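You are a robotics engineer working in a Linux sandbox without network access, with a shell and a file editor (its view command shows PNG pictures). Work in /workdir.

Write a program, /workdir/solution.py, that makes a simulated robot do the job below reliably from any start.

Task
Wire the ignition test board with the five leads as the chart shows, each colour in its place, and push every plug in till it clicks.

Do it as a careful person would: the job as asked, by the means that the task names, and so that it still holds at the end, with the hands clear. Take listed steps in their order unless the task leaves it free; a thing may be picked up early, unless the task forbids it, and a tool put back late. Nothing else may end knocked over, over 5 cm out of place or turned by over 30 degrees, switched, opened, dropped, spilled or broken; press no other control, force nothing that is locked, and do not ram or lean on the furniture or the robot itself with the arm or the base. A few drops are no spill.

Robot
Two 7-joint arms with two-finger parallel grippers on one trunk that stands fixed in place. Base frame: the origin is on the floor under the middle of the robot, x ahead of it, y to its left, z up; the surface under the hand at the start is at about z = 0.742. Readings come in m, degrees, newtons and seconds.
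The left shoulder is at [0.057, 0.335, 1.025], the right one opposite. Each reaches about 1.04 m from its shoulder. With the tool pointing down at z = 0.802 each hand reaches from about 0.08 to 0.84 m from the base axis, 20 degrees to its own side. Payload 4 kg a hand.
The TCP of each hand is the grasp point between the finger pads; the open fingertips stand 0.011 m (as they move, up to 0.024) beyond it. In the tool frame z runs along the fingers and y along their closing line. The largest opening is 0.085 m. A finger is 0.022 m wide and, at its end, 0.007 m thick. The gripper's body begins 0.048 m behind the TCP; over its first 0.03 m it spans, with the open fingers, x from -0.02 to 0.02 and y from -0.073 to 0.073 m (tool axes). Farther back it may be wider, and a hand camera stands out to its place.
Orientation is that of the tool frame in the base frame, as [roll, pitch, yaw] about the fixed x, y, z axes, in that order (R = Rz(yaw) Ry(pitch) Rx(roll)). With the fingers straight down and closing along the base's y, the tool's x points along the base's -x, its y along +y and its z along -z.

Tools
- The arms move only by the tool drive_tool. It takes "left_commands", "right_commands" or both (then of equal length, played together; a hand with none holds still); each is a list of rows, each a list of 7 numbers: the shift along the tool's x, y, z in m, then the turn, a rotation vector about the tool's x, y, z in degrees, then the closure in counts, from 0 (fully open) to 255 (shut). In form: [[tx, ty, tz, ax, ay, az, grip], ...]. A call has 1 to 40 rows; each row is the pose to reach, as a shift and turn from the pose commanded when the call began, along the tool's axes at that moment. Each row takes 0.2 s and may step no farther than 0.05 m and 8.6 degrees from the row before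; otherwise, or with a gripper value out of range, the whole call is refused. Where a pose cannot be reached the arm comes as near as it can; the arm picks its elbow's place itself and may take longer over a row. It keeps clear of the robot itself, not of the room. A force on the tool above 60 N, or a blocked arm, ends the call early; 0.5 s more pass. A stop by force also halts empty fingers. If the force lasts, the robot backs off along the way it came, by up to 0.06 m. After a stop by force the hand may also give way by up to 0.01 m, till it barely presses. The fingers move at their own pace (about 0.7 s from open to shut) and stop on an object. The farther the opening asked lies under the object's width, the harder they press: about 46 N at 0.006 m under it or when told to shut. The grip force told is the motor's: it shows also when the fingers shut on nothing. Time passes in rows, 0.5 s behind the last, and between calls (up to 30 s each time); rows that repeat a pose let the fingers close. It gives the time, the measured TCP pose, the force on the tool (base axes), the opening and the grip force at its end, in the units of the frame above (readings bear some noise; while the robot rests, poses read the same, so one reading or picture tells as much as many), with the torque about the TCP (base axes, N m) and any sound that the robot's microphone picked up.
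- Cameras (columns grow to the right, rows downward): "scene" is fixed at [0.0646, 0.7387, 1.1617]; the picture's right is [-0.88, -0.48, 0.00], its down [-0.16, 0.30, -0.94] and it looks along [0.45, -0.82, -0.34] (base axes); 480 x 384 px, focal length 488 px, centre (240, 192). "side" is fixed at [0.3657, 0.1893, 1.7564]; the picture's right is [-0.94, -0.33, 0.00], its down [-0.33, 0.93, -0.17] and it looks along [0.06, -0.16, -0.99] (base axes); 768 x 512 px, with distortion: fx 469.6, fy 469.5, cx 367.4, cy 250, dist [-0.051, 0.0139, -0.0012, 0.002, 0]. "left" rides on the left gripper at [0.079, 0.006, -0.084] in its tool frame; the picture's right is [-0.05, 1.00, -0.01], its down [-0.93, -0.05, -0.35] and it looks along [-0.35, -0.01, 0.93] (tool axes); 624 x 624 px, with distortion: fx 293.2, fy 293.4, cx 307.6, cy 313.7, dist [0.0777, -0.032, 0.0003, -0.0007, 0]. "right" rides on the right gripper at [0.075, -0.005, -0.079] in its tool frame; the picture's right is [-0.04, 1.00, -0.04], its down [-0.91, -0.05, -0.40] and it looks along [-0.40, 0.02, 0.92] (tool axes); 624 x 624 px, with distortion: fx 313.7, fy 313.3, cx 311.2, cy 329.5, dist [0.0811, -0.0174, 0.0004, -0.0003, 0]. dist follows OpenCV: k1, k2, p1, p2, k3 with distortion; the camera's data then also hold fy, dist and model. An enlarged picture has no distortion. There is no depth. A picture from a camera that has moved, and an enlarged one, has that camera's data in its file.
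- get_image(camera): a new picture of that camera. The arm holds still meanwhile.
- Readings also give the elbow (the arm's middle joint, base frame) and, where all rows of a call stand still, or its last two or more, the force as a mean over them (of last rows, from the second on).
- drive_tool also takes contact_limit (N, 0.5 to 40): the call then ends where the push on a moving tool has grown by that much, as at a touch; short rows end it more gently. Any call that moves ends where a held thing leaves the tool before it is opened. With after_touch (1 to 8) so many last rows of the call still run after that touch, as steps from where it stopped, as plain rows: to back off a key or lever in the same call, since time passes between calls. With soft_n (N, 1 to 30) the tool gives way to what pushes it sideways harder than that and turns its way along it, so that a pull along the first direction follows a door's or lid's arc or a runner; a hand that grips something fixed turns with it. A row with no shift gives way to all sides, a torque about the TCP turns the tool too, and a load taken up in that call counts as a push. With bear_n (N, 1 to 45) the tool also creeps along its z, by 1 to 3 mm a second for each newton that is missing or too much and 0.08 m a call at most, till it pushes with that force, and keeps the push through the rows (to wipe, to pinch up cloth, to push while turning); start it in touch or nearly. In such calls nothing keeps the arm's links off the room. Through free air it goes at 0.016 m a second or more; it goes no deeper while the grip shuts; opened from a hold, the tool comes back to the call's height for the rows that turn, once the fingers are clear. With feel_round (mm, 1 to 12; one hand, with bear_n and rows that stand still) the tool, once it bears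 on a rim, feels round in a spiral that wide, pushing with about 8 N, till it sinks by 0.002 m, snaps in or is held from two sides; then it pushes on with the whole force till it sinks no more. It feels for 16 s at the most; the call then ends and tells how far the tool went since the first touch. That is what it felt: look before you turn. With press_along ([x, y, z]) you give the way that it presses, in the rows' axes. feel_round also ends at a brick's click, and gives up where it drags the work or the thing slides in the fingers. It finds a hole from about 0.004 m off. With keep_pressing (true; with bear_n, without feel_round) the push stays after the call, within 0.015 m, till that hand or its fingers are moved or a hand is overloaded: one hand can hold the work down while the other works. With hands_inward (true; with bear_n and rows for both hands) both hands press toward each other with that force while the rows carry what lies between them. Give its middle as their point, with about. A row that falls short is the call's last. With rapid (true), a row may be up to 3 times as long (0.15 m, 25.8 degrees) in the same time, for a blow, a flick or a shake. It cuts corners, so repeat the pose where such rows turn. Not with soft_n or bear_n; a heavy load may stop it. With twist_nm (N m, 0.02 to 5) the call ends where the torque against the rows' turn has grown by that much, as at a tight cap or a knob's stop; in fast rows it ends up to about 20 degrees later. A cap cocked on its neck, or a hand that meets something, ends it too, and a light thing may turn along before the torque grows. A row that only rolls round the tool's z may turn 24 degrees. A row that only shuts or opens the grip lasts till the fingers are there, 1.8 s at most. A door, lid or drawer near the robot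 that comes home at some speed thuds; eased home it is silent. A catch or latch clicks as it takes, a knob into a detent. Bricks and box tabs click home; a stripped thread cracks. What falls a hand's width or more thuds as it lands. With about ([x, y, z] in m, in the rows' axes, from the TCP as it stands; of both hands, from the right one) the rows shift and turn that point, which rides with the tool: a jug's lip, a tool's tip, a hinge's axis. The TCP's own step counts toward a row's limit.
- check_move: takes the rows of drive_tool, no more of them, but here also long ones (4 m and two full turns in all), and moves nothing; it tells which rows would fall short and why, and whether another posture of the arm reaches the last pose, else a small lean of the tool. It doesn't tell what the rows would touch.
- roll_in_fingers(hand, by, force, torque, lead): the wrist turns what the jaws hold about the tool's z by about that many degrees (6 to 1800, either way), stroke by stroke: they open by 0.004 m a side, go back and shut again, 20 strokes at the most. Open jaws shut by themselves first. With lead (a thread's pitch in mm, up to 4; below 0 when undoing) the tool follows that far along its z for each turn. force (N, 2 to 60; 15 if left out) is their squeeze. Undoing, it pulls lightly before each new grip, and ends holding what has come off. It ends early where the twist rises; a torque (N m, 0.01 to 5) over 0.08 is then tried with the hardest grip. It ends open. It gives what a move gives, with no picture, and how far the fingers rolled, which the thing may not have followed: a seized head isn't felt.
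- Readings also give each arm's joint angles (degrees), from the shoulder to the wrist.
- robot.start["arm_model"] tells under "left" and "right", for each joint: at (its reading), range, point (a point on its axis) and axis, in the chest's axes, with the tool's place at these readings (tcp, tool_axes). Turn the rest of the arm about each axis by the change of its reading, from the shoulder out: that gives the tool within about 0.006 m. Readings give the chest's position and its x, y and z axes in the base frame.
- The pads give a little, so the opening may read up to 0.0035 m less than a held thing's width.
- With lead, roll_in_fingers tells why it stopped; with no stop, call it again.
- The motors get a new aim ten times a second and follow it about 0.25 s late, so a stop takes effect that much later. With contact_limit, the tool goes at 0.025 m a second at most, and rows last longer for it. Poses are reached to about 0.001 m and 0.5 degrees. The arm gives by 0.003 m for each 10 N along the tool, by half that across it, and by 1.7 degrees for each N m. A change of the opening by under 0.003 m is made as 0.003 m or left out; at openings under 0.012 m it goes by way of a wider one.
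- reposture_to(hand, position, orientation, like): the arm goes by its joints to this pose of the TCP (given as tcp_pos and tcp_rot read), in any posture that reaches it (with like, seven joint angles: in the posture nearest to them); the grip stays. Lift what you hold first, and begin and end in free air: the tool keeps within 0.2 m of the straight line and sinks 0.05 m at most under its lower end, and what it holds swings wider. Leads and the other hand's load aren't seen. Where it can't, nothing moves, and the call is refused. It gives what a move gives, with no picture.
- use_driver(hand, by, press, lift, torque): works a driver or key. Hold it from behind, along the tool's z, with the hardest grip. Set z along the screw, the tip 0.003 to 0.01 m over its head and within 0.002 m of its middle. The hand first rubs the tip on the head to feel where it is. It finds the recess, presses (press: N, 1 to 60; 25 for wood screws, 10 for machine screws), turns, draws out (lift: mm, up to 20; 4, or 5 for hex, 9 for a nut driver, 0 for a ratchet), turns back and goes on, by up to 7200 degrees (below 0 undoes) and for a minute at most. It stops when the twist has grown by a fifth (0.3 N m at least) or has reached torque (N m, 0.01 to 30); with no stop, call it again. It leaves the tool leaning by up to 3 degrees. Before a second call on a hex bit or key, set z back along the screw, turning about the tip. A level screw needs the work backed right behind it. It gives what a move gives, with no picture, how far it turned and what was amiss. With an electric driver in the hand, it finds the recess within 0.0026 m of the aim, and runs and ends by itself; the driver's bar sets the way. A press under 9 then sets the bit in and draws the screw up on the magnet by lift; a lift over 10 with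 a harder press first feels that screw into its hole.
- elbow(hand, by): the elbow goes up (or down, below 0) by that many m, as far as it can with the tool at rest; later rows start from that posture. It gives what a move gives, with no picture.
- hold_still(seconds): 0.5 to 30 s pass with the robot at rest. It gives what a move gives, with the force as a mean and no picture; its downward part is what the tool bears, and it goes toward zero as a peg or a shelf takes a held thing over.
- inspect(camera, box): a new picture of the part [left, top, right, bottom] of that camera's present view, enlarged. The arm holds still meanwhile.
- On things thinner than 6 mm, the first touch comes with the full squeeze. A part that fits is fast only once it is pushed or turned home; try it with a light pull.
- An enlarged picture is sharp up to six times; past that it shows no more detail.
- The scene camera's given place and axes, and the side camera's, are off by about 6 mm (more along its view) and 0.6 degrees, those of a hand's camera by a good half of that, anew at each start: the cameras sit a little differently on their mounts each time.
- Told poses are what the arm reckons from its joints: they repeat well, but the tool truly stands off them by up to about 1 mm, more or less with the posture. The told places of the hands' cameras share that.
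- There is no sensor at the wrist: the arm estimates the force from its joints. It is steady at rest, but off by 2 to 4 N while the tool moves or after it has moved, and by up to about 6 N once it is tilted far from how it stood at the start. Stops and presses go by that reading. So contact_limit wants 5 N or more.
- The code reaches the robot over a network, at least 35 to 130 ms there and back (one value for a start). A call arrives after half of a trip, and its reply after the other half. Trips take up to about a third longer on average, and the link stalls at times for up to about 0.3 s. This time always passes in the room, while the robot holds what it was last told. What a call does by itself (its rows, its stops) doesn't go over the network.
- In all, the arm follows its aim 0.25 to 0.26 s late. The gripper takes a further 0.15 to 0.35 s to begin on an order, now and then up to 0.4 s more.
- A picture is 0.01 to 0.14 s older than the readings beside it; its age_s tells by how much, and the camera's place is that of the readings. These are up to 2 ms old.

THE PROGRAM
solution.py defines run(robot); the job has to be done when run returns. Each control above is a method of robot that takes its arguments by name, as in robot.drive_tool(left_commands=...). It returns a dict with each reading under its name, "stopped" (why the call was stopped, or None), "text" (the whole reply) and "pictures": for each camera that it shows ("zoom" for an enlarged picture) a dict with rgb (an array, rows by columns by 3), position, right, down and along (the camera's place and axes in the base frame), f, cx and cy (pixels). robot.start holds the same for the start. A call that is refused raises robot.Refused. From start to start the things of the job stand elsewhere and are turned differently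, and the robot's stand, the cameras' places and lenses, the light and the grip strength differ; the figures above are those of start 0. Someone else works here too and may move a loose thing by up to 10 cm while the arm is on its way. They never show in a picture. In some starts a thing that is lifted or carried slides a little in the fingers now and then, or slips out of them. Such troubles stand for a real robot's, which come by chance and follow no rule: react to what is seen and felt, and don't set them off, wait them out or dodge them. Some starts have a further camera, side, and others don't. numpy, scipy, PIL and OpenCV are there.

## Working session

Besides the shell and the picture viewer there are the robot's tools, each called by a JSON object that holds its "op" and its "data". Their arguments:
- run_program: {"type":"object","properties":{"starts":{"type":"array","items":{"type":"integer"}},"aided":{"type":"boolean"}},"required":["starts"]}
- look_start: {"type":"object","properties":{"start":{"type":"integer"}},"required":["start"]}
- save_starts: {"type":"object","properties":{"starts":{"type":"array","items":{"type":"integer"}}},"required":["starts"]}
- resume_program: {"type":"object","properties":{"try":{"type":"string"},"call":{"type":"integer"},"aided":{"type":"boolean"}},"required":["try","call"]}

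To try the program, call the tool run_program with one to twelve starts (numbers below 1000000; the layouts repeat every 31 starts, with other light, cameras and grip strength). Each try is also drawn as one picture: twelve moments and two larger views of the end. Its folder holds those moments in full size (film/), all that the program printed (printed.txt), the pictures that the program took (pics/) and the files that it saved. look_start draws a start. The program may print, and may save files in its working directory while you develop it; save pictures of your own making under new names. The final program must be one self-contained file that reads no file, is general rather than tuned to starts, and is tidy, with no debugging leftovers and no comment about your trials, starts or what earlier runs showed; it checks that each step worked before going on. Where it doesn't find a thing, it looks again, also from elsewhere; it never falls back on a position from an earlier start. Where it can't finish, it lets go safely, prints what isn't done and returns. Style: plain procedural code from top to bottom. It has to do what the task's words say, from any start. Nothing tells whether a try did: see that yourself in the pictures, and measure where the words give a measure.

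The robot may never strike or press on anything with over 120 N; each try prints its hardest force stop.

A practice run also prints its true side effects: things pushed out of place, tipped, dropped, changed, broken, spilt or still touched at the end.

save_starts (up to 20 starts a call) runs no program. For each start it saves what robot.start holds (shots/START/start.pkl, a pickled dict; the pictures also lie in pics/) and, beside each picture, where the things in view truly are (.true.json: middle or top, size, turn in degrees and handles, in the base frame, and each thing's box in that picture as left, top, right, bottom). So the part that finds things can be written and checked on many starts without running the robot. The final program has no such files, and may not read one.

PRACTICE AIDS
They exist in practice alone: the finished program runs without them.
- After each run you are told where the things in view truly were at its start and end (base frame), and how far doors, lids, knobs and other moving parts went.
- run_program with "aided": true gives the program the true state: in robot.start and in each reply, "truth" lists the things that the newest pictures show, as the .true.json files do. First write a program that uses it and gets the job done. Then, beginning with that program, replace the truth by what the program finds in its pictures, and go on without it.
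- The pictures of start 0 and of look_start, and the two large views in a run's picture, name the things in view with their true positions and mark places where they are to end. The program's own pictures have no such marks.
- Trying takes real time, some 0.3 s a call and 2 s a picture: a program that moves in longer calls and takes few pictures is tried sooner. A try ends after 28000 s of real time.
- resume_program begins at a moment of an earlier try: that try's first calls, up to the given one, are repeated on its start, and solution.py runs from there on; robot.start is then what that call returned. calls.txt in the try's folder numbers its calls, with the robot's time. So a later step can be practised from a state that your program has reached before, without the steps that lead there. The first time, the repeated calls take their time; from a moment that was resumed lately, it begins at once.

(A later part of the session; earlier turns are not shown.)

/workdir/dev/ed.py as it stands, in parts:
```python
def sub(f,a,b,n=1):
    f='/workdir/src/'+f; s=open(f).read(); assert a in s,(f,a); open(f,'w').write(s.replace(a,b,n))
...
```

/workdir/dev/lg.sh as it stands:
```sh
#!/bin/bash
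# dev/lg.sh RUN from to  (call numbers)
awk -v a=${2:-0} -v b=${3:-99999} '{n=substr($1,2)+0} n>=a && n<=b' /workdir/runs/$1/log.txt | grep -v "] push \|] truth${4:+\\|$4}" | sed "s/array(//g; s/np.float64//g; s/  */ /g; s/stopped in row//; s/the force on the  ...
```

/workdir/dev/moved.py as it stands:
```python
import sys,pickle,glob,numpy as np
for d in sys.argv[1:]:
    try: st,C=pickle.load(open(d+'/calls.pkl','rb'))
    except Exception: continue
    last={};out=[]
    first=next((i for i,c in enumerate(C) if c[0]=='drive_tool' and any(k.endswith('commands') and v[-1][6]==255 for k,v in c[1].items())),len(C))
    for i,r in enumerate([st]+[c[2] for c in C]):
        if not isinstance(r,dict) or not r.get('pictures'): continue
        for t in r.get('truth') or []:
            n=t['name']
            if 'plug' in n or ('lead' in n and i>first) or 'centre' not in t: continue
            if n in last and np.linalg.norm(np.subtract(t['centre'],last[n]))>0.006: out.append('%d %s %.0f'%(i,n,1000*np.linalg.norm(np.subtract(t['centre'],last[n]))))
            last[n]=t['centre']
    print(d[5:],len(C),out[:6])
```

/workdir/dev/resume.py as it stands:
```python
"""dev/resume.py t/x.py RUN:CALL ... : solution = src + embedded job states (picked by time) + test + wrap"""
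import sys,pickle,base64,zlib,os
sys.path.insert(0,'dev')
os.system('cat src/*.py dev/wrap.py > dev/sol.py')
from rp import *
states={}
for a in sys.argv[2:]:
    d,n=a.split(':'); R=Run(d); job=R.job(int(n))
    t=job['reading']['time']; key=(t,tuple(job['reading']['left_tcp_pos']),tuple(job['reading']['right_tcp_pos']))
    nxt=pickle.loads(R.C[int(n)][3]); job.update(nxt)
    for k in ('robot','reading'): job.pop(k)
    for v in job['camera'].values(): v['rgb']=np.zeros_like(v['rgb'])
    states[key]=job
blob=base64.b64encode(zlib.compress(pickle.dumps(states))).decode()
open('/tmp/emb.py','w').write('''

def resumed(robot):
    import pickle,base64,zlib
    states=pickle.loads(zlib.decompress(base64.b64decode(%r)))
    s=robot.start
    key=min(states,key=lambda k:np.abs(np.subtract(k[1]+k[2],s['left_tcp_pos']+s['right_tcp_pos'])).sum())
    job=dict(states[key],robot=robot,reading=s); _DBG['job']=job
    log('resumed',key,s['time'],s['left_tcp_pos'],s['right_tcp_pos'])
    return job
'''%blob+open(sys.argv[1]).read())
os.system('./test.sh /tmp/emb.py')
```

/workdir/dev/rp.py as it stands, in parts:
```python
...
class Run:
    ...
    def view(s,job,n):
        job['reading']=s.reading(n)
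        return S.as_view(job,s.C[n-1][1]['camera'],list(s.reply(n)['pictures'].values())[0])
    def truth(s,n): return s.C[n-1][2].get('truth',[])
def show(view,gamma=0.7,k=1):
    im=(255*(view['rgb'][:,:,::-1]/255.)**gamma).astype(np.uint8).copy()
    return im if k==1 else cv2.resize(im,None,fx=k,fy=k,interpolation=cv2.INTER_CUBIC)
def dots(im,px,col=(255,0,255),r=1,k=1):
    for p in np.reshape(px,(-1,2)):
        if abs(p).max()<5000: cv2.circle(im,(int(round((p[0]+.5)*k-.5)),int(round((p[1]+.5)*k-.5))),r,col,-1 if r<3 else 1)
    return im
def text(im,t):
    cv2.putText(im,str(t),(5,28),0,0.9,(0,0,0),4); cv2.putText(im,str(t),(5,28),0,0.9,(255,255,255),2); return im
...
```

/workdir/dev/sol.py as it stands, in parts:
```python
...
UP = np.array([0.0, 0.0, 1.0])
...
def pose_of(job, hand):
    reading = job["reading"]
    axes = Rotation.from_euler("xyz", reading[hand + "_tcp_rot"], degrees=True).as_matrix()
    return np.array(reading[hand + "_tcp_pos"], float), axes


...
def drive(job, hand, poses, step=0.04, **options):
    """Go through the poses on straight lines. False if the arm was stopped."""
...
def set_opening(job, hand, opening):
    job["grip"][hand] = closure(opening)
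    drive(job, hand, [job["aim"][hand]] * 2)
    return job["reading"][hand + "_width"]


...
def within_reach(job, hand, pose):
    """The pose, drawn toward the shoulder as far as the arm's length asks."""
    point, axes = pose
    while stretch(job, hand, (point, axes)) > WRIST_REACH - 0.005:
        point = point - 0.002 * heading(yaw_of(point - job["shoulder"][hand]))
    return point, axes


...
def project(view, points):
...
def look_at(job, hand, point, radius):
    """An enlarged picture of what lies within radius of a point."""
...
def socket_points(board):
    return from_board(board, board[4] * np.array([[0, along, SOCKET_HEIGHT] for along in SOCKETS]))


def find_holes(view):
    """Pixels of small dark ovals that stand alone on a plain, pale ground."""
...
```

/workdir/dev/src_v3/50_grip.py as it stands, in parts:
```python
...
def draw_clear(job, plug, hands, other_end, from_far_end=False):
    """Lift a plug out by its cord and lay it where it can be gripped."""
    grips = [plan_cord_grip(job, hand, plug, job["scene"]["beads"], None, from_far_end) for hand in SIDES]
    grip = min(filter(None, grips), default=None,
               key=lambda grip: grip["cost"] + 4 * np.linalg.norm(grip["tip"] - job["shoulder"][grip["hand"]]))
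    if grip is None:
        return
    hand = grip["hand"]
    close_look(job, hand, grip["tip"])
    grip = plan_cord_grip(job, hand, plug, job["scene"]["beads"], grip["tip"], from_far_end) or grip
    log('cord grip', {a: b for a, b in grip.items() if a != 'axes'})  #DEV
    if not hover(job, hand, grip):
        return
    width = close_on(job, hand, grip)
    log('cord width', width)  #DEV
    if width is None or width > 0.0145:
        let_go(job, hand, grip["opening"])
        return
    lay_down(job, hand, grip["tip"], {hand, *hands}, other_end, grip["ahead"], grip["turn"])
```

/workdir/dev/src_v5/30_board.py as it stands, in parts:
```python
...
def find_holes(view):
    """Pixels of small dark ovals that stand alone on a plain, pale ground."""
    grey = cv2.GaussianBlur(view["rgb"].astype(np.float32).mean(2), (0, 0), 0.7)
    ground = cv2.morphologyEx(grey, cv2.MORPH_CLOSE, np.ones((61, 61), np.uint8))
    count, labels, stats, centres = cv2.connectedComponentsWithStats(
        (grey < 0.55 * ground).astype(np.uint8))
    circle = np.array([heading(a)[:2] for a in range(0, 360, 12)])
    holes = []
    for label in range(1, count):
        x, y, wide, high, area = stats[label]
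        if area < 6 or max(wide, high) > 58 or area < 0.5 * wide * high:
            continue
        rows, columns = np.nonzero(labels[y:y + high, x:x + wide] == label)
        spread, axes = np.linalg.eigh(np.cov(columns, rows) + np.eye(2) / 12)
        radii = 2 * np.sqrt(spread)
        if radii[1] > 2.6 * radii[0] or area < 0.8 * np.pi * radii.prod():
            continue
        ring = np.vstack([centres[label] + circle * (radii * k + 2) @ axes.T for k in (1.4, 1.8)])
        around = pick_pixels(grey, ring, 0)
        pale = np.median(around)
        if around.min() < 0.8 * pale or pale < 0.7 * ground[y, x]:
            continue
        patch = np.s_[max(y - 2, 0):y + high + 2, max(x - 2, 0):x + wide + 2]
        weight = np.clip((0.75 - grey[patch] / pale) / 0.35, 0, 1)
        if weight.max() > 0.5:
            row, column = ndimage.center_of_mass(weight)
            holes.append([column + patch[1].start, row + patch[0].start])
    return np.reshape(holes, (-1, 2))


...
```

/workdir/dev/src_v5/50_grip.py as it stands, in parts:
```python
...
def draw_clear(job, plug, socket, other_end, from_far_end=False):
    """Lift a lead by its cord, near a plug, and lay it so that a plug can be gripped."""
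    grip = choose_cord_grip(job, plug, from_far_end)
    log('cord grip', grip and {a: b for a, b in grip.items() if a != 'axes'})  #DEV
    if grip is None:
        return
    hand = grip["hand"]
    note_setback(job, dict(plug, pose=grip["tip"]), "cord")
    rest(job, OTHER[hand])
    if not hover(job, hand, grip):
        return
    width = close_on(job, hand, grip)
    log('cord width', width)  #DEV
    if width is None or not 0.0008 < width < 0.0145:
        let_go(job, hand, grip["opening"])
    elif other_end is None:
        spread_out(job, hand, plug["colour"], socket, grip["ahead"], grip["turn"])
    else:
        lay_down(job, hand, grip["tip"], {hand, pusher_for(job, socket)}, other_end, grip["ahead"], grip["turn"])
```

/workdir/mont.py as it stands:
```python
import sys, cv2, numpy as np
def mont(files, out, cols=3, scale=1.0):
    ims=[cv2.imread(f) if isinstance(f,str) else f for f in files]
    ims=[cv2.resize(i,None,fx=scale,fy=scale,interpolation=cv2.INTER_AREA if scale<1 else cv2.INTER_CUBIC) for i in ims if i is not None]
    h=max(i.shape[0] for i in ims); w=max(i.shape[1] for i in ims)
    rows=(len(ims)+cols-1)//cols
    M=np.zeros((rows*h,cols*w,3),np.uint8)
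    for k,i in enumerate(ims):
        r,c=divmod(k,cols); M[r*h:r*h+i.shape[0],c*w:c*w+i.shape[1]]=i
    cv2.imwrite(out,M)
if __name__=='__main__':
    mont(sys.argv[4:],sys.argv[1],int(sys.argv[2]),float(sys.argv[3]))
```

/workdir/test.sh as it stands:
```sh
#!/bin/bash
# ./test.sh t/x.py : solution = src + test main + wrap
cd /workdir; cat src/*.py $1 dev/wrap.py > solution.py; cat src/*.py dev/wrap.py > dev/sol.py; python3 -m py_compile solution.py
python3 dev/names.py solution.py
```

View /workdir/v/a.png

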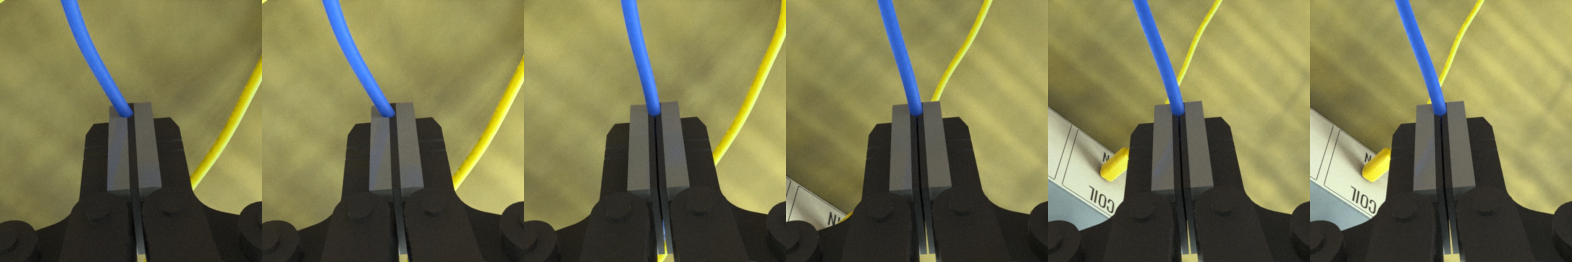

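```bash
cd /workdir && python3 - <<'E'
import sys; sys.path.insert(0,'dev')
from ed import *
sub('50_grip.py','if width is None or not 0.0008 < width < 0.0145:','if width is None or width > 0.0145:')
E
./test.sh t/lim.py; dev/lg.sh 033_start38 245 262 | cut -c1-200; dev/lg.sh 033_start38 350 380 | cut -c1-200; python3 - <<'E'
import sys; sys.path.insert(0,'dev')
from rp import *
R=Run('033_start38'); ims=[]
for n in [k for k in R.files if 248<=k<=257]:
    job=R.job(n); v=R.view(job,n); im=show(v); dots(im,S.find_holes(v),(0,255,0),14); dots(im,S.project(v,S.socket_points(job['board']))); ims.append(text(im,n))
mont(ims,'v/a.png',4,0.75)
E
python3 dev/story.py runs/033_start36 | cut -c1-220
```

```text
[245] down [-0.664 0.143 -0.397] [-0.2 -2.2 3. ]
[246] width 0.011
[250] held [-1.9 -0.185 23.6] lean 23.3 was [-1.0 -0. 23.2] 24.0 support 0.750
[256] socket [7, 8, 10, 10] [-0.032 0.743 -0.092 0.031 0. ] 0.139
[256] lay [-0.084 -0.234 0. ] 4.7
[350] scene o1.7 r1.7 o1.7 o1.3 b1.6 b1.6 r0.85 o1.4 o1.3 o1.3 o1.3 o1.3 o1.3 o1.3 o1.2 o1.2 o1.2 o1.2 o1.2 o0.85 o1.1 o1.1 o0.68 o1.1 o1.0 y1.0 y1.0
[350] TAKE red [-0.102 -0.044 0.005] -25.1 8 right
[359] close [([ 0.501, -0.034, 0.737, -35.9, 0.412, 2.2]), 1.2, 0.88)]
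[359] grip 8 {cost: 0.332, blocked: 0.369, shift: 0.0, opening: 0.024, depth: 0.002, tilt: 9.4, yaw: -35.9}
[362] again [-0.252 -0.144 0.082] -0.141 0.872
[365] down [-0.027 -0.459 0.385] [-0.4 -1.3 4.7]
[366] width 0.011
[368] stop  7 (right hand): limit
[370] stop  2 (right hand): limit
[370] lay [-0.082 -0.096 0. ] 4.8
== runs/033_start36
60 b(-30,-16,6 y10) 3l out(-142,188 c-0.25) *
117 b(-198,196,6 y137) 1r lay(-232,160 y10)
147 b(-228,174,6 y40) 1l width 0.0173 *
201 o(-98,-90,6 y40) 7r out(-100,-20 c-0.30) felt8.3 * HEARD@250 pop lay(-148,-70 y10) BOARD SEATS
313 y(-234,294,6 y31) 0l out(-112,74 c-0.27) felt1.2 felt5.1 SEATS WEAK@480 SEATS
554 y(-152,60,12 y-44) 2l lay(-136,184 y9) BOARD SEATS
617 y(-128,188,12 y-8) 2l *
673 g(-306,300,32 y44) 5l out(-170,-114 c-0.21) *
734 g(-172,-82,6 y-106) 9r lay(-212,-56 y14) HEARD@759 thud
763 g(-174,-62,6 y-31) 9r width 0.0163 missed
789 g(-174,-64,6 y-31) 9r width 0.0163 missed
813 g(-176,-62,6 y-31) 9r missed cord 7.7 lay(-226,-74 y14) HEARD@838 thud
842 g(-176,-102,12 y-16) 9r width 0.0173 slid1.4 *
915 r(-170,110,6 y37) 10r out(-132,-158 c-0.28) STOP@953 the arm was blocked (hand WEAK@954 *
974 r(-152,-144,6 y52) 8r *
1029 o(-286,-56,12 y14) 7r width 0.0136 out(-158,-20 c-0.26) *
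1086 o(-182,-22,6 y142) 6r lay(-222,-52 y14)
1114 o(-222,-20,6 y52) 6r width 0.0163 missed
1140 o(-220,-20,6 y59) 6l width 0.0168 missed
1165 o(-222,-20,6 y59) 6l missed cord 2.4 lay(-182,-52 y14) HEARD@1187 thud
1191 o(-186,2,6 y52) 6l width 0.0176 * SEATS
```

View /workdir/v/a.png

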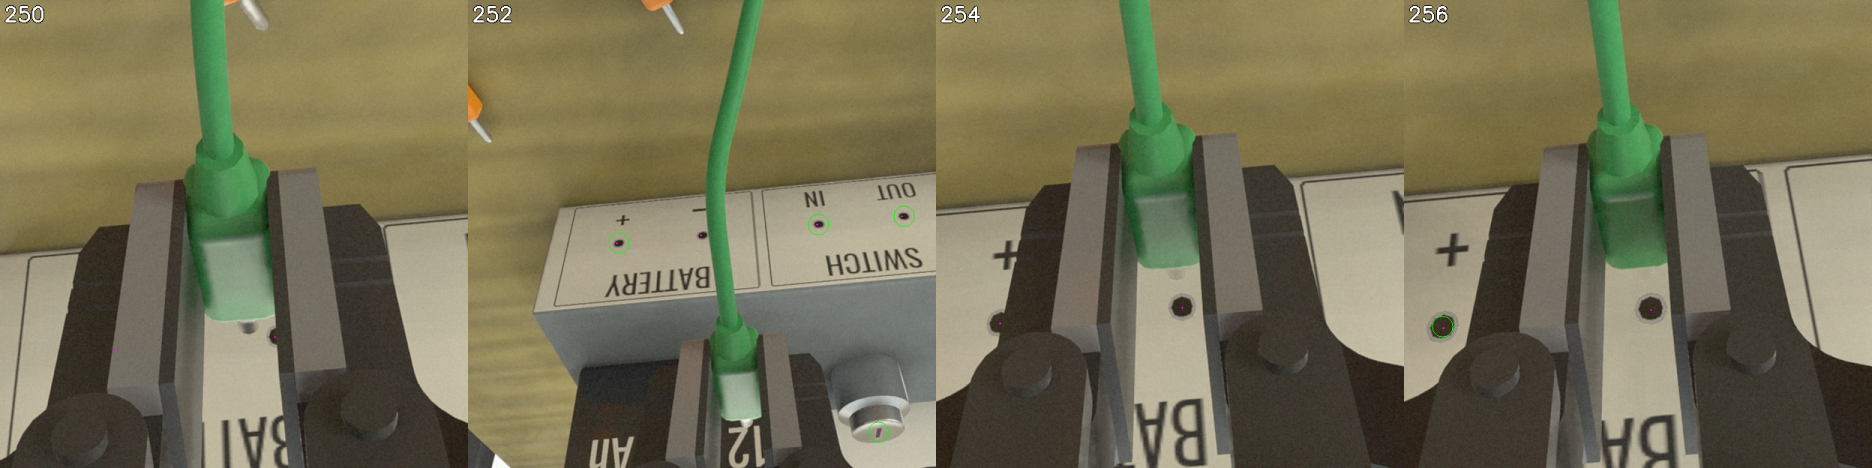

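```bash
cd /workdir && python3 - <<'E'
import sys; sys.path.insert(0,'dev')
from ed import *
sub('30_board.py','if around.min() < 0.8 * pale or','if np.sort(around)[12 if radii[0] > 6 else 0] < 0.8 * pale or')
E
dev/lg.sh 033_start36 235 260 | cut -c1-170; echo ...; dev/lg.sh 033_start36 345 615 | grep -v ' seat \| push [0-9]' | cut -c1-170; python3 dev/moved.py runs/033_start36
```

```text
[238] stop  7 (right hand): limit
[238] entered 0.000 [-1.3 -0.2 0. ]
[239] holding [22.8 -1.1 29.7 ]
[240] stop  6 (right hand): it sank and bears again, or is held from two sides; the commanded pose is now t
[241] felt 0.008
[247] heard snap
[250] heard pop
[255] lay [-0.148 -0.07 0. ] 9.9
...
[346] stop  8 (left hand): limit
[346] entered -0.020 [ 1.8 0.1 -1.6]
[347] holding [14.8 0.862 20.2 ]
[349] felt 0.001
[356] stop  6 (left hand): it sank and bears again, or is held from two sides; the commanded pose is now th
[357] felt 0.005
[397] down [0.195 0.179 0.547] [4.1 0.5 0.1]
[401] stop  13 (right hand): limit
[401] touched True [ 1.0 -0.268 -0.413]
[401] entered 0.003 [0. 0. 0.]
[402] holding [16.0 -0.041 21.3 ]
[431] down [ 0.432 -0.137 0.346] [ 2.7 1.6 -0.7]
[435] stop  13 (right hand): limit
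[435] touched True [ 0.680 -0.468 -0.113]
[435] entered 0.003 [0. 0. 0.]
[436] holding [15.6 -0.786 21. ]
[475] down [0.465 0.241 0.293] [ 3. 2.8 -1.9]
[479] stop  13 (right hand): limit
[479] touched True [ 1.8 0.231 -0.213]
[479] entered 0.005 [0. 0. 0.]
[480] holding [16.0 0.878 19.6 ]
[520] down [0.106 0.487 0.295] [ 2.7 3.1 -0.4]
[524] stop  13 (right hand): limit
[524] touched True [-0.419 -1.2 -0.113]
[524] entered 0.006 [0. 0. 0.]
[525] holding [15.5 -0.163 21.4 ]
[554] scene o1.7 g1.7 o1.7 g1.7 y1.7 r1.6 g1.6 r1.6 g1.1 y1.2 y1.1 r1.1 y1.1 o0.67 y1.0
[554] TAKE yellow [-0.152 0.06 0.011] -43.7 2 left
[563] close [([ 0.585, 0.147, 0.755, -39.6, -7.6, 1.5]), 1.3, 0.88)]
[563] grip 2 {cost: -0.12, blocked: 0.0, shift: 0.0, opening: 0.024, depth: 0.006, tilt: 1.3, yaw: -39.6}
[566] again [ 0.080 -0.045 -0.018] -0.310 0.812
[569] down [ 0.013 -0.039 0.208] [ 2.1 0.9 -1.5]
[570] width 0.012
[574] held [-0.832 -0.028 17.9] lean 8.2 was [-0.524 0. 17.9] 9.0 support 0.857
[578] lay [-0.136 0.184 0. ] 8.7
[600] board [ 0.763 0.118 0.747 14.2 1.0] err 0.210 16
033_start36 1262 ['253 ignition test board 125', '384 ignition test board 21']
```

```bash
cd /workdir && cat v/h.py; python3 v/h.py 033_start36 340 366 | cut -c1-200; python3 - <<'E'
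import sys; sys.path.insert(0,'dev')
from rp import *
R=Run('033_start36')
print(R.C[345][2]['text'][:900])
for n in sorted(R.files):
    if 300<n<400:
        t=[(t['centre'],t['yaw']) for t in R.truth(n) if 'board' in t['name']]
        if t: print(n,t)
print(R.job(345)['board'])
for n in range(343,350): print(n,R.C[n-1][2].get('time'),R.C[n-1][2].get('left_joint angles'))
E
```

```text
import sys; sys.path.insert(0,'dev')
from rp import *
R=Run(sys.argv[1]); a,b=int(sys.argv[2]),int(sys.argv[3])
job=R.job(a); B=job['board']; F=S.frame(B[3]); print(B)
for n in range(a,b+1):
    c=R.C[n-1]; r=c[2]
    if c[0]=='drive_tool':
        job['reading']=r; s=''
        for h in S.SIDES:
            p,ax=S.pose_of(job,h); tip=p+S.FINGERTIP*ax[:,2]
            s+=' %s tip %s F %s'%(h[0],np.round(S.to_board(B,tip)*1000,1),np.round(S.force_of(job,h)@F))
        print(n,s,r.get('heard',''))
    elif isinstance(r,dict) and r.get('truth'):
        print(n,[(np.round(S.to_board(B,t['centre'])*1000,1),t['yaw'],t.get('tilt')) for t in r['truth'] if 'board' in t['name']])
[0.7437 0.1115 0.748  8.7321 1.0528]
340 [(array([63. , 26.3, 84. ]), -81.0, 0)]
341  l tip [-41.7 274.8  28.9] F [5. 1. 0.] r tip [ 27.9 179.2 105.7] F [ 1. -2.  0.] 
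342  l tip [-41.7 274.9  28.9] F [4. 1. 1.] r tip [ 28.2 179.1  77.2] F [ 0. -4.  2.] 
343 [(array([63. , 26.3, 84. ]), -81.0, 0)]
344  l tip [-33.2 273.   28.8] F [0. 2. 0.] r tip [ 28.2 179.5  77.2] F [ 0. -3.  1.] 
345  l tip [-32.9 273.7  28.6] F [ 1.  2. -0.] r tip [ 28.4 179.3  77.2] F [ 0. -3.  1.] 
346  l tip [-50.5 263.5  24.3] F [ 2.  2. -2.] r tip [ 28.7 178.7  79.3] F [ 0. -2.  0.] 
347  l tip [-51.1 263.   24.2] F [ 3.  2. -2.] r tip [ 23.1 177.4  77.3] F [15.  1. 20.] 
348  l tip [-29.1 266.7  28.3] F [-7.  5. -5.] r tip [ 20.9 176.6  77.7] F [19.  1. 28.] 
349  l tip [-29.  266.4  27.6] F [ 1.  1. -2.] r tip [ 20.9 176.6  77.7] F [19.  1. 29.] 
350  l tip [-29.1 266.3  28.7] F [-5.  2. -0.] r tip [ 20.9 176.6  77.7] F [20.  1. 28.] 
351  l tip [-29.  266.2  28.6] F [-10.   2.   1.] r tip [ 20.9 176.6  77.7] F [20.  1. 28.] 
352  l tip [-29.  266.3  28.7] F [-14.   3.   2.] r tip [ 20.9 176.6  77.7] F [20.  1. 28.] 
353  l tip [-29.  266.4  28.6] F [-20.   4.   3.] r tip [ 20.9 176.5  77.7] F [21.  2. 28.] 
354  l tip [-29.1 266.3  28.8] F [-26.   3.   5.] r tip [ 21.  176.5  77.7] F [21.  2. 28.] 
355  l tip [-28.9 266.2  28.2] F [-1.  2. -2.] r tip [ 20.9 176.6  77.7] F [20.  1. 28.] 
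356  l tip [-25.  275.1  24.1] F [ 0.  1. -3.] r tip [ 20.9 176.6  77.7] F [19.  1. 28.] 
357  l tip [-25.1 274.9  24.2] F [ 1.  1. -0.] r tip [ 20.9 176.6  77.7] F [20.  1. 28.] 
358  l tip [-25.2 274.9  24.3] F [-4.  2.  2.] r tip [ 20.8 176.6  77.7] F [20.  1. 28.] 
359  l tip [-24.9 274.8  24.2] F [-9.  2.  4.] r tip [ 20.8 176.6  77.7] F [20.  2. 28.] 
360  l tip [-23.3 274.6  24.2] F [-10.   3.   5.] r tip [ 20.8 176.6  77.7] F [21.  1. 28.] 
361  l tip [-22.7 274.6  24.1] F [-15.   4.   6.] r tip [ 20.8 176.6  77.7] F [21.  1. 28.] 
362  l tip [-22.6 274.9  24.2] F [-21.   4.   8.] r tip [ 20.9 176.6  77.7] F [21.  2. 28.] 
363  l tip [-22.2 274.8  24.2] F [-24.   4.   8.] r tip [ 20.9 176.6  77.7] F [21.  1. 28.] 
364  l tip [-21.6 274.9  24.1] F [-29.   4.  11.] r tip [ 20.9 176.6  77.7] F [22.  2. 27.] 
365  l tip [-21.2 274.8  24. ] F [-30.   2.  10.] r tip [ 20.8 176.6  77.7] F [21.  2. 28.] 
366  l tip [-20.8 274.6  24. ] F [-31.   2.  10.] r tip [ 20.7 176.5  77.7] F [21.  2. 28.] 
time: 642.4
left_tcp_pos: [0.6523, 0.3649, 0.7962]
left_tcp_rot: [-177.8, 3.2, -170.2]
left_contact_force: [2.1, 1.9, -2.0]
left_torque: [-0.15, 0.38, -0.16]
left_width: 0.0128
left_grasp_force: 30.8
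left_joint angles: [-30.3, 64.3, -57.8, 75.3, -124.9, -65.4, -40.7]
left_elbow: [0.3811, 0.528, 1.212]
right_tcp_pos: [0.7347, 0.2785, 0.8439]
right_tcp_rot: [-179.9, 46.0, -126.1]
right_contact_force: [0.6, -2.1, 0.1]
right_torque: [0.39, -0.04, 0.14]
right_width: 0.0
right_grasp_force: 25.4
right_joint angles: [23.9, 81.5, -66.7, 38.2, -107.6, -37.0, -8.4]
right_elbow: [0.443, -0.1699, 1.0931]
left joints allow a turn about the tool's z of: [220.0, -160.0]
chest position: [-0.0001, 0.0002, 1.025]
chest axes: [[1.0, 0.0, 0.0], [0.0, 1.0, -0.0001], [0.0, 0.0001, 1.0]]
stopped in row 8 (left hand): the force on the tool changed by as much as was asked; the commanded pose now lies on the row's
302 [([0.802, 0.147, 0.832], -81.0)]
303 [([0.802, 0.147, 0.832], -81.0)]
312 [([0.802, 0.147, 0.832], -81.0)]
313 [([0.802, 0.147, 0.832], -81.0)]
320 [([0.802, 0.147, 0.832], -81.0)]
337 [([0.802, 0.147, 0.832], -81.0)]
339 [([0.802, 0.147, 0.832], -81.0)]
343 [([0.802, 0.147, 0.832], -81.0)]
384 [([0.819, 0.159, 0.832], -76.0)]
385 [([0.819, 0.159, 0.832], -76.0)]
386 [([0.819, 0.159, 0.832], -76.0)]
[0.7437 0.1115 0.748  8.7321 1.0528]
343 None None
344 639.5 [-30.0, 63.4, -56.8, 75.9, -121.8, -63.4, -41.5]
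345 640.3 [-30.1, 63.4, -56.8, 76.0, -121.7, -63.3, -41.4]
346 642.4 [-30.3, 64.3, -57.8, 75.3, -124.9, -65.4, -40.7]
347 644.2 [-30.3, 64.3, -57.8, 75.5, -124.9, -65.2, -40.8]
348 662.5 [-25.6, 65.3, -55.0, 67.6, -125.6, -70.2, -37.9]
349 663.3 [-29.0, 64.9, -56.6, 71.0, -125.9, -66.0, -37.9]
```

```bash
cd /workdir && python3 v/h.py 033_start36 752 761 | cut -c1-200 | sed 's/l tip.*r tip/r tip/'; python3 v/h.py 033_start36 1182 1189 | cut -c1-200; python3 - <<'E'
import sys; sys.path.insert(0,'dev')
from rp import *
R=Run('033_start36')
for n in (757,758,759,760,1186,1187,1188):
    r=R.C[n-1][2]; print(n,r.get('time'),r.get('right_width'),r.get('left_width'),[l for l in r['text'].split('\n') if 'heard' in l or 'thud' in l])
E
grep -c thud runs/03[23]*/log.txt | grep -v ':0'; grep -h "\] width" runs/03[23]*/log.txt | awk '$3>0.0138{printf "%s ",$3}'; dev/lg.sh 033_start36 763 812 | grep -v scene | cut -c1-200
```

```text
[ 0.7641  0.1186  0.7477 14.3058  1.0528]
752  r tip [-170.2  -75.8   27.9] F [-2. -1. -1.] 
753 [(array([63.1, 25.6, 84.3]), -76.0, 0)]
754  r tip [-207.8  -56.1   39.2] F [ 0. -1.  0.] 
755  r tip [-207.4  -56.2    4.6] F [-0. -1.  1.] 
756  r tip [-207.5  -56.4    5.8] F [-0. -1.  0.] 
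757  r tip [-217.3  -56.    65.1] F [-1. -1. -1.] 
758 [(array([63.1, 25.6, 84.3]), -76.0, 0)]
759  r tip [-168.1 -145.7  265.2] F [-2. -0.  1.] thud
760 []
761  r tip [-168.  -145.3  265.3] F [-2.  0.  1.] 
[ 0.7646  0.1184  0.7477 14.1366  1.0528]
1182  l tip [-195.2  -51.8   71.2] F [ 2. -0. -1.] r tip [-448.3 -441.2  251.2] F [-1. -0. -1.] 
1183  l tip [-213.9  -51.3    5.3] F [3. 1. 1.] r tip [-448.3 -441.3  251.2] F [-1. -0. -1.] 
1184  l tip [-213.8  -51.4    5.5] F [3. 1. 0.] r tip [-448.3 -441.3  251.2] F [-1. -0. -1.] 
1185  l tip [-213.7  -51.3   66.1] F [ 2.  1. -1.] r tip [-448.3 -441.2  251.2] F [-1. -0. -1.] 
1186 [(array([62.7, 26.1, 84.3]), -76.0, 0)]
1187  l tip [-168.8  195.1  266.5] F [ 3.  0. -1.] r tip [-448.3 -441.2  251.1] F [-2. -0. -1.] thud
1188 [(array([62.7, 26.1, 84.3]), -76.0, 0)]
1189  l tip [-168.3  194.9  266.6] F [ 3. -1. -0.] r tip [-168.9 -145.   265.5] F [-1. -1. -1.] 
757 1427.0 0.0227 0.0851 []
758 None None None []
759 1429.2 0.0851 0.0851 ['heard: thud']
760 None None None []
1186 None None None []
1187 2126.1 0.0851 0.0851 ['heard: thud']
1188 None None None []
runs/033_start36/log.txt:3
runs/033_start38/log.txt:1
None None 0.0173 0.0164 0.0173 0.0163 0.0163 0.0173 0.0163 0.0168 0.0176 [763] TAKE green [-0.174 -0.062 0.006] -30.6 9 right
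[772] close [([ 0.610, 0.016 , 0.755, -26.8 , -0.224, 20.0]), 1.3, 0.81)]
[772] grip 9 {cost: 0.523, blocked: 0.0, shift: 0.0, opening: 0.027, depth: 0.003, tilt: 15.7, yaw: -26.8}
[775] again [-0.273 -0.397 0.110] -0.343 0.877
[780] down [-0.108 -0.250 0.432] [-1. -0.8 1.4]
[781] width 0.016
[783] setback missed
[789] TAKE green [-0.174 -0.064 0.006] -30.6 9 right
[798] close [([ 0.610, 0.015, 0.756, -26.7, -0.141, 22.0]), 1.3, 0.9)]
[798] grip 9 {cost: 0.508, blocked: 0.0, shift: 0.0, opening: 0.027, depth: 0.004, tilt: 15.8, yaw: -26.7}
[801] again [ 0.178 -0.24 -0.001 ] -0.548 0.707
[804] down [-0.254 0.209 -0.143] [-2.4 -1.4 0.9]
[805] width 0.016
[807] setback missed
```

```bash
cd /workdir && cat > t/x.py <<'E'

def run(robot):
    job = resumed(robot)
    hand = "right"
    def pic():
        tcp, axes = pose_of(job, hand)
        look_at(job, hand, tcp + axes @ [0, 0, 0.02], 0.09)
        p = robot.get_image(camera="scene")["pictures"]["scene"]
        v = np.array([p["right"], p["down"], p["along"]]) @ (np.r_[tcp[:2], 0.83] - p["position"])
        c = v[:2] / v[2] * p["f"] + [p["cx"], p["cy"]]
        c = np.clip(c, 70, [410, 314])
        robot.inspect(camera="scene", box=[int(x) for x in (*(c - 70), *(c + 70))])
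    job["grip"][hand] = 255
    pic()
    set_opening(job, hand, 0.022)
    pic()
    point, axes = job["aim"][hand]
    drive(job, hand, [within_reach(job, hand, (point - 0.06 * axes[:, 2], axes))], 0.015)
    pic()
    job["grip"][hand] = 0
    point, axes = job["aim"][hand]
    drive(job, hand, [(point + 0.06 * UP, axes)])
    pic()
    drive(job, hand, [(point + 0.13 * UP, axes)])
    pic()
E
python3 dev/resume.py t/x.py 033_start36:755
```

```text
(no output)
```

{"op": "resume_program", "data": {"try": "033_start36", "call": 755, "aided": true}}

```text
start 36: the program ran to its end; ended at 1431 s after 19 calls; force stops 0; side effects: ig green lead a was dropped, not set down; picture: runs/036_start36/film.png
truly, at the start (base frame, m): red lead middle [0.447, 0.157, 0.75]; red plug middle [0.522, 0.224, 0.754], turned -80.0 degrees; red plug middle [0.571, 0.194, 0.754], turned -51.0 degrees; orange lead middle [0.471, -0.129, 0.75]; orange plug middle [0.542, -0.017, 0.754], turned -49.0 degrees; orange plug middle [0.573, -0.096, 0.754], turned -31.0 degrees; green lead middle [0.323, 0.388, 0.75]; green plug middle [0.459, 0.417, 0.754], turned -107.0 degrees; green plug middle [0.388, 0.343, 0.754], turned -39.0 degrees; blue lead middle [0.474, 0.043, 0.75]; blue plug middle [0.596, 0.067, 0.754], turned -77.0 degrees; blue plug middle [0.57, 0.03, 0.754], turned -52.0 degrees; yellow lead middle [0.376, 0.288, 0.75]; yellow plug middle [0.47, 0.368, 0.754], turned -55.0 degrees; yellow plug middle [0.495, 0.272, 0.754], turned -104.0 degrees; ignition test board middle [0.679, 0.124, 0.832], turned -80.0 degrees
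truly, at the end (base frame, m): red lead middle [0.457, 0.139, 0.75]; red plug middle [0.525, 0.226, 0.754], turned -58.0 degrees; red plug middle [0.575, 0.185, 0.754], turned -53.0 degrees; orange lead middle [0.454, -0.067, 0.751]; orange plug middle [0.506, -0.005, 0.759], turned -78.0 degrees; orange plug middle [0.503, 0.045, 0.754], turned 7.0 degrees; green lead middle [0.621, 0.122, 0.756]; green plug middle [0.617, 0.024, 0.756], turned -113.0 degrees; green plug middle [0.752, 0.115, 0.779], turned -76.0 degrees; blue lead middle [0.618, 0.227, 0.76]; blue plug middle [0.731, 0.197, 0.779], turned -76.0 degrees; blue plug middle [0.703, 0.309, 0.779], turned -76.0 degrees; yellow lead middle [0.595, 0.281, 0.761]; yellow plug middle [0.683, 0.38, 0.779], turned -76.0 degrees; yellow plug middle [0.721, 0.238, 0.779], turned -76.0 degrees; dowel sleeve middle [0.429, 0.609, 0.765], turned -40.0 degrees
```

```bash
cd /workdir && cat runs/036_start36/log.txt; f=($(ls runs/036_start36/pics/*zoom.png | tail -10)); python3 - "${f[@]}" <<'E'
import sys,cv2,numpy as np
f=sys.argv[1:]; r=lambda x: cv2.resize(cv2.imread(x),(370,370))
cv2.imwrite('/workdir/v/a.png',np.vstack([np.hstack([r(x) for x in f[k::2]]) for k in (0,1)]))
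E
```

```text
[0] resumed (1424.2, (0.4403, 0.4195, 1.0233), (0.5735, 0.0118, 0.776)) 1424.2000 [0.4406, 0.4195, 1.0232] [0.5732, 0.0119, 0.7761]
[12] heard thud
[19] cpu 0.2189
```

View /workdir/v/a.png

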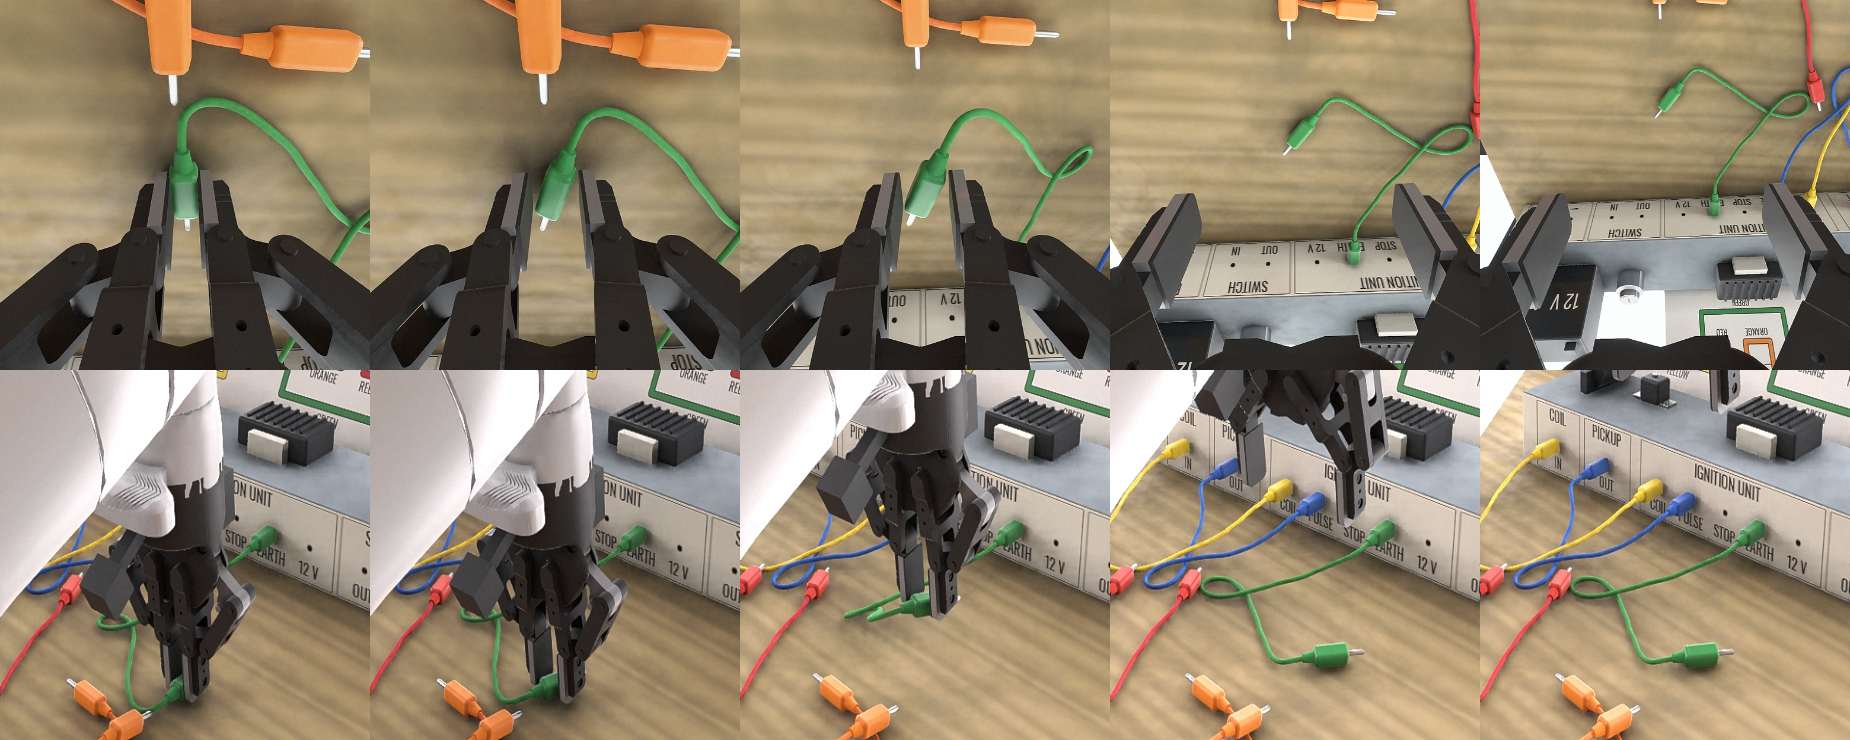

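```bash
cd /workdir && grep -n "stop\b" runs/033_start32/log.txt | grep -v "as was asked\|sank" | cut -c1-170; python3 dev/moved.py runs/033_start* runs/032_start*; python3 - <<'E'
import sys; sys.path.insert(0,'dev')
from rp import *
R=Run('033_start32')
for n,c in enumerate(R.C,1):
    if isinstance(c[2],dict) and c[2].get('stopped') and '110' in c[2]['stopped']:
        print(n,c[2]['stopped'],len(list(c[1].values())[0])); N=n
import os; os.system('python3 v/h.py 033_start32 %d %d'%(N-4,N+5))
print([(k,R.C[k-1][2].get('time')) for k in range(N-4,N+5)])
E
```

```text
136:[339] stop stopped in row 7 (left hand): the force on the tool passed its limit at 110 N (the readings are from after the
033_start12 717 []
033_start14 969 ['346 ignition test board 6', '542 ignition test board 83']
033_start15 42 []
033_start32 840 ['343 ignition test board 109']
033_start33 812 []
033_start34 812 []
033_start36 1262 ['253 ignition test board 125', '384 ignition test board 21']
033_start37 777 ['5 dowel sleeve 47', '13 dowel sleeve 47', '398 ignition test board 7']
033_start38 1101 []
033_start39 710 []
033_start40 955 ['5 dowel sleeve 49', '13 dowel sleeve 49', '34 dowel sleeve 99', '433 dowel sleeve 99', '442 dowel sleeve 99', '474 dowel sleeve 99']
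033_start44 713 []
032_start0 792 []
032_start10 850 ['494 ignition test board 93']
032_start11 961 ['34 dowel sleeve 50', '42 dowel sleeve 50', '372 ignition test board 43', '387 dowel sleeve 50', '428 dowel sleeve 50', '460 dowel sleeve 50']
032_start13 731 []
032_start4 644 []
032_start5 757 ['527 ignition test board 57']
032_start6 892 ['5 dowel sleeve 47', '13 dowel sleeve 47']
032_start9 907 ['5 dowel sleeve 49', '13 dowel sleeve 49', '20 dowel sleeve 99', '396 dowel sleeve 99', '454 dowel sleeve 99', '649 dowel sleeve 99']
[0.6296 0.0524 0.7466 7.5541 1.0723]
335  l tip [102.2 -79.4  77.4] F [23. -3. 36.] r tip [ -17.5 -144.2   29.1] F [-16.  -2.   6.] 
336  l tip [102.2 -79.4  77.4] F [24. -4. 36.] r tip [ -15.3 -144.1   29. ] F [-17.  -2.   6.] snap
337  l tip [102.2 -79.4  77.4] F [24. -3. 36.] r tip [ -15.3 -144.2   29. ] F [-21.  -3.   8.] 
338  l tip [102.2 -79.4  77.4] F [23. -3. 36.] r tip [ -15.3 -144.2   28.8] F [-7. -0.  3.] 
339  l tip [ 99.2 -74.8  76.9] F [-2. -3.  2.] r tip [ -13.6 -145.1   25.1] F [1. 0. 2.] pop
340  l tip [100.  -74.8  77.9] F [-1. -3.  2.] r tip [ -15.9 -144.7   23.7] F [2. 0. 1.] 
341 [(array([170. ,  53.7,  85.4]), -86.0, 0)]
342  l tip [-137.8  390.4  251.5] F [-2. -1.  1.] r tip [ -16.1 -144.6   23.5] F [1. 1. 2.] 
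343 [(array([170. ,  53.7,  85.4]), -86.0, 0)]
344  l tip [-137.4  390.4  251.3] F [-3. -1.  0.] r tip [ -40.5 -145.1   25. ] F [ 2. -1.  0.] 
339 stopped in row 7 (left hand): the force on the tool passed its limit at 110 N (the readings are from after the stop); the commanded pose is now the measured one 9
[(335, 623.6), (336, 624.6), (337, 625.6), (338, 626.5), (339, 628.4), (340, 629.1), (341, None), (342, 633.1), (343, None)]
```

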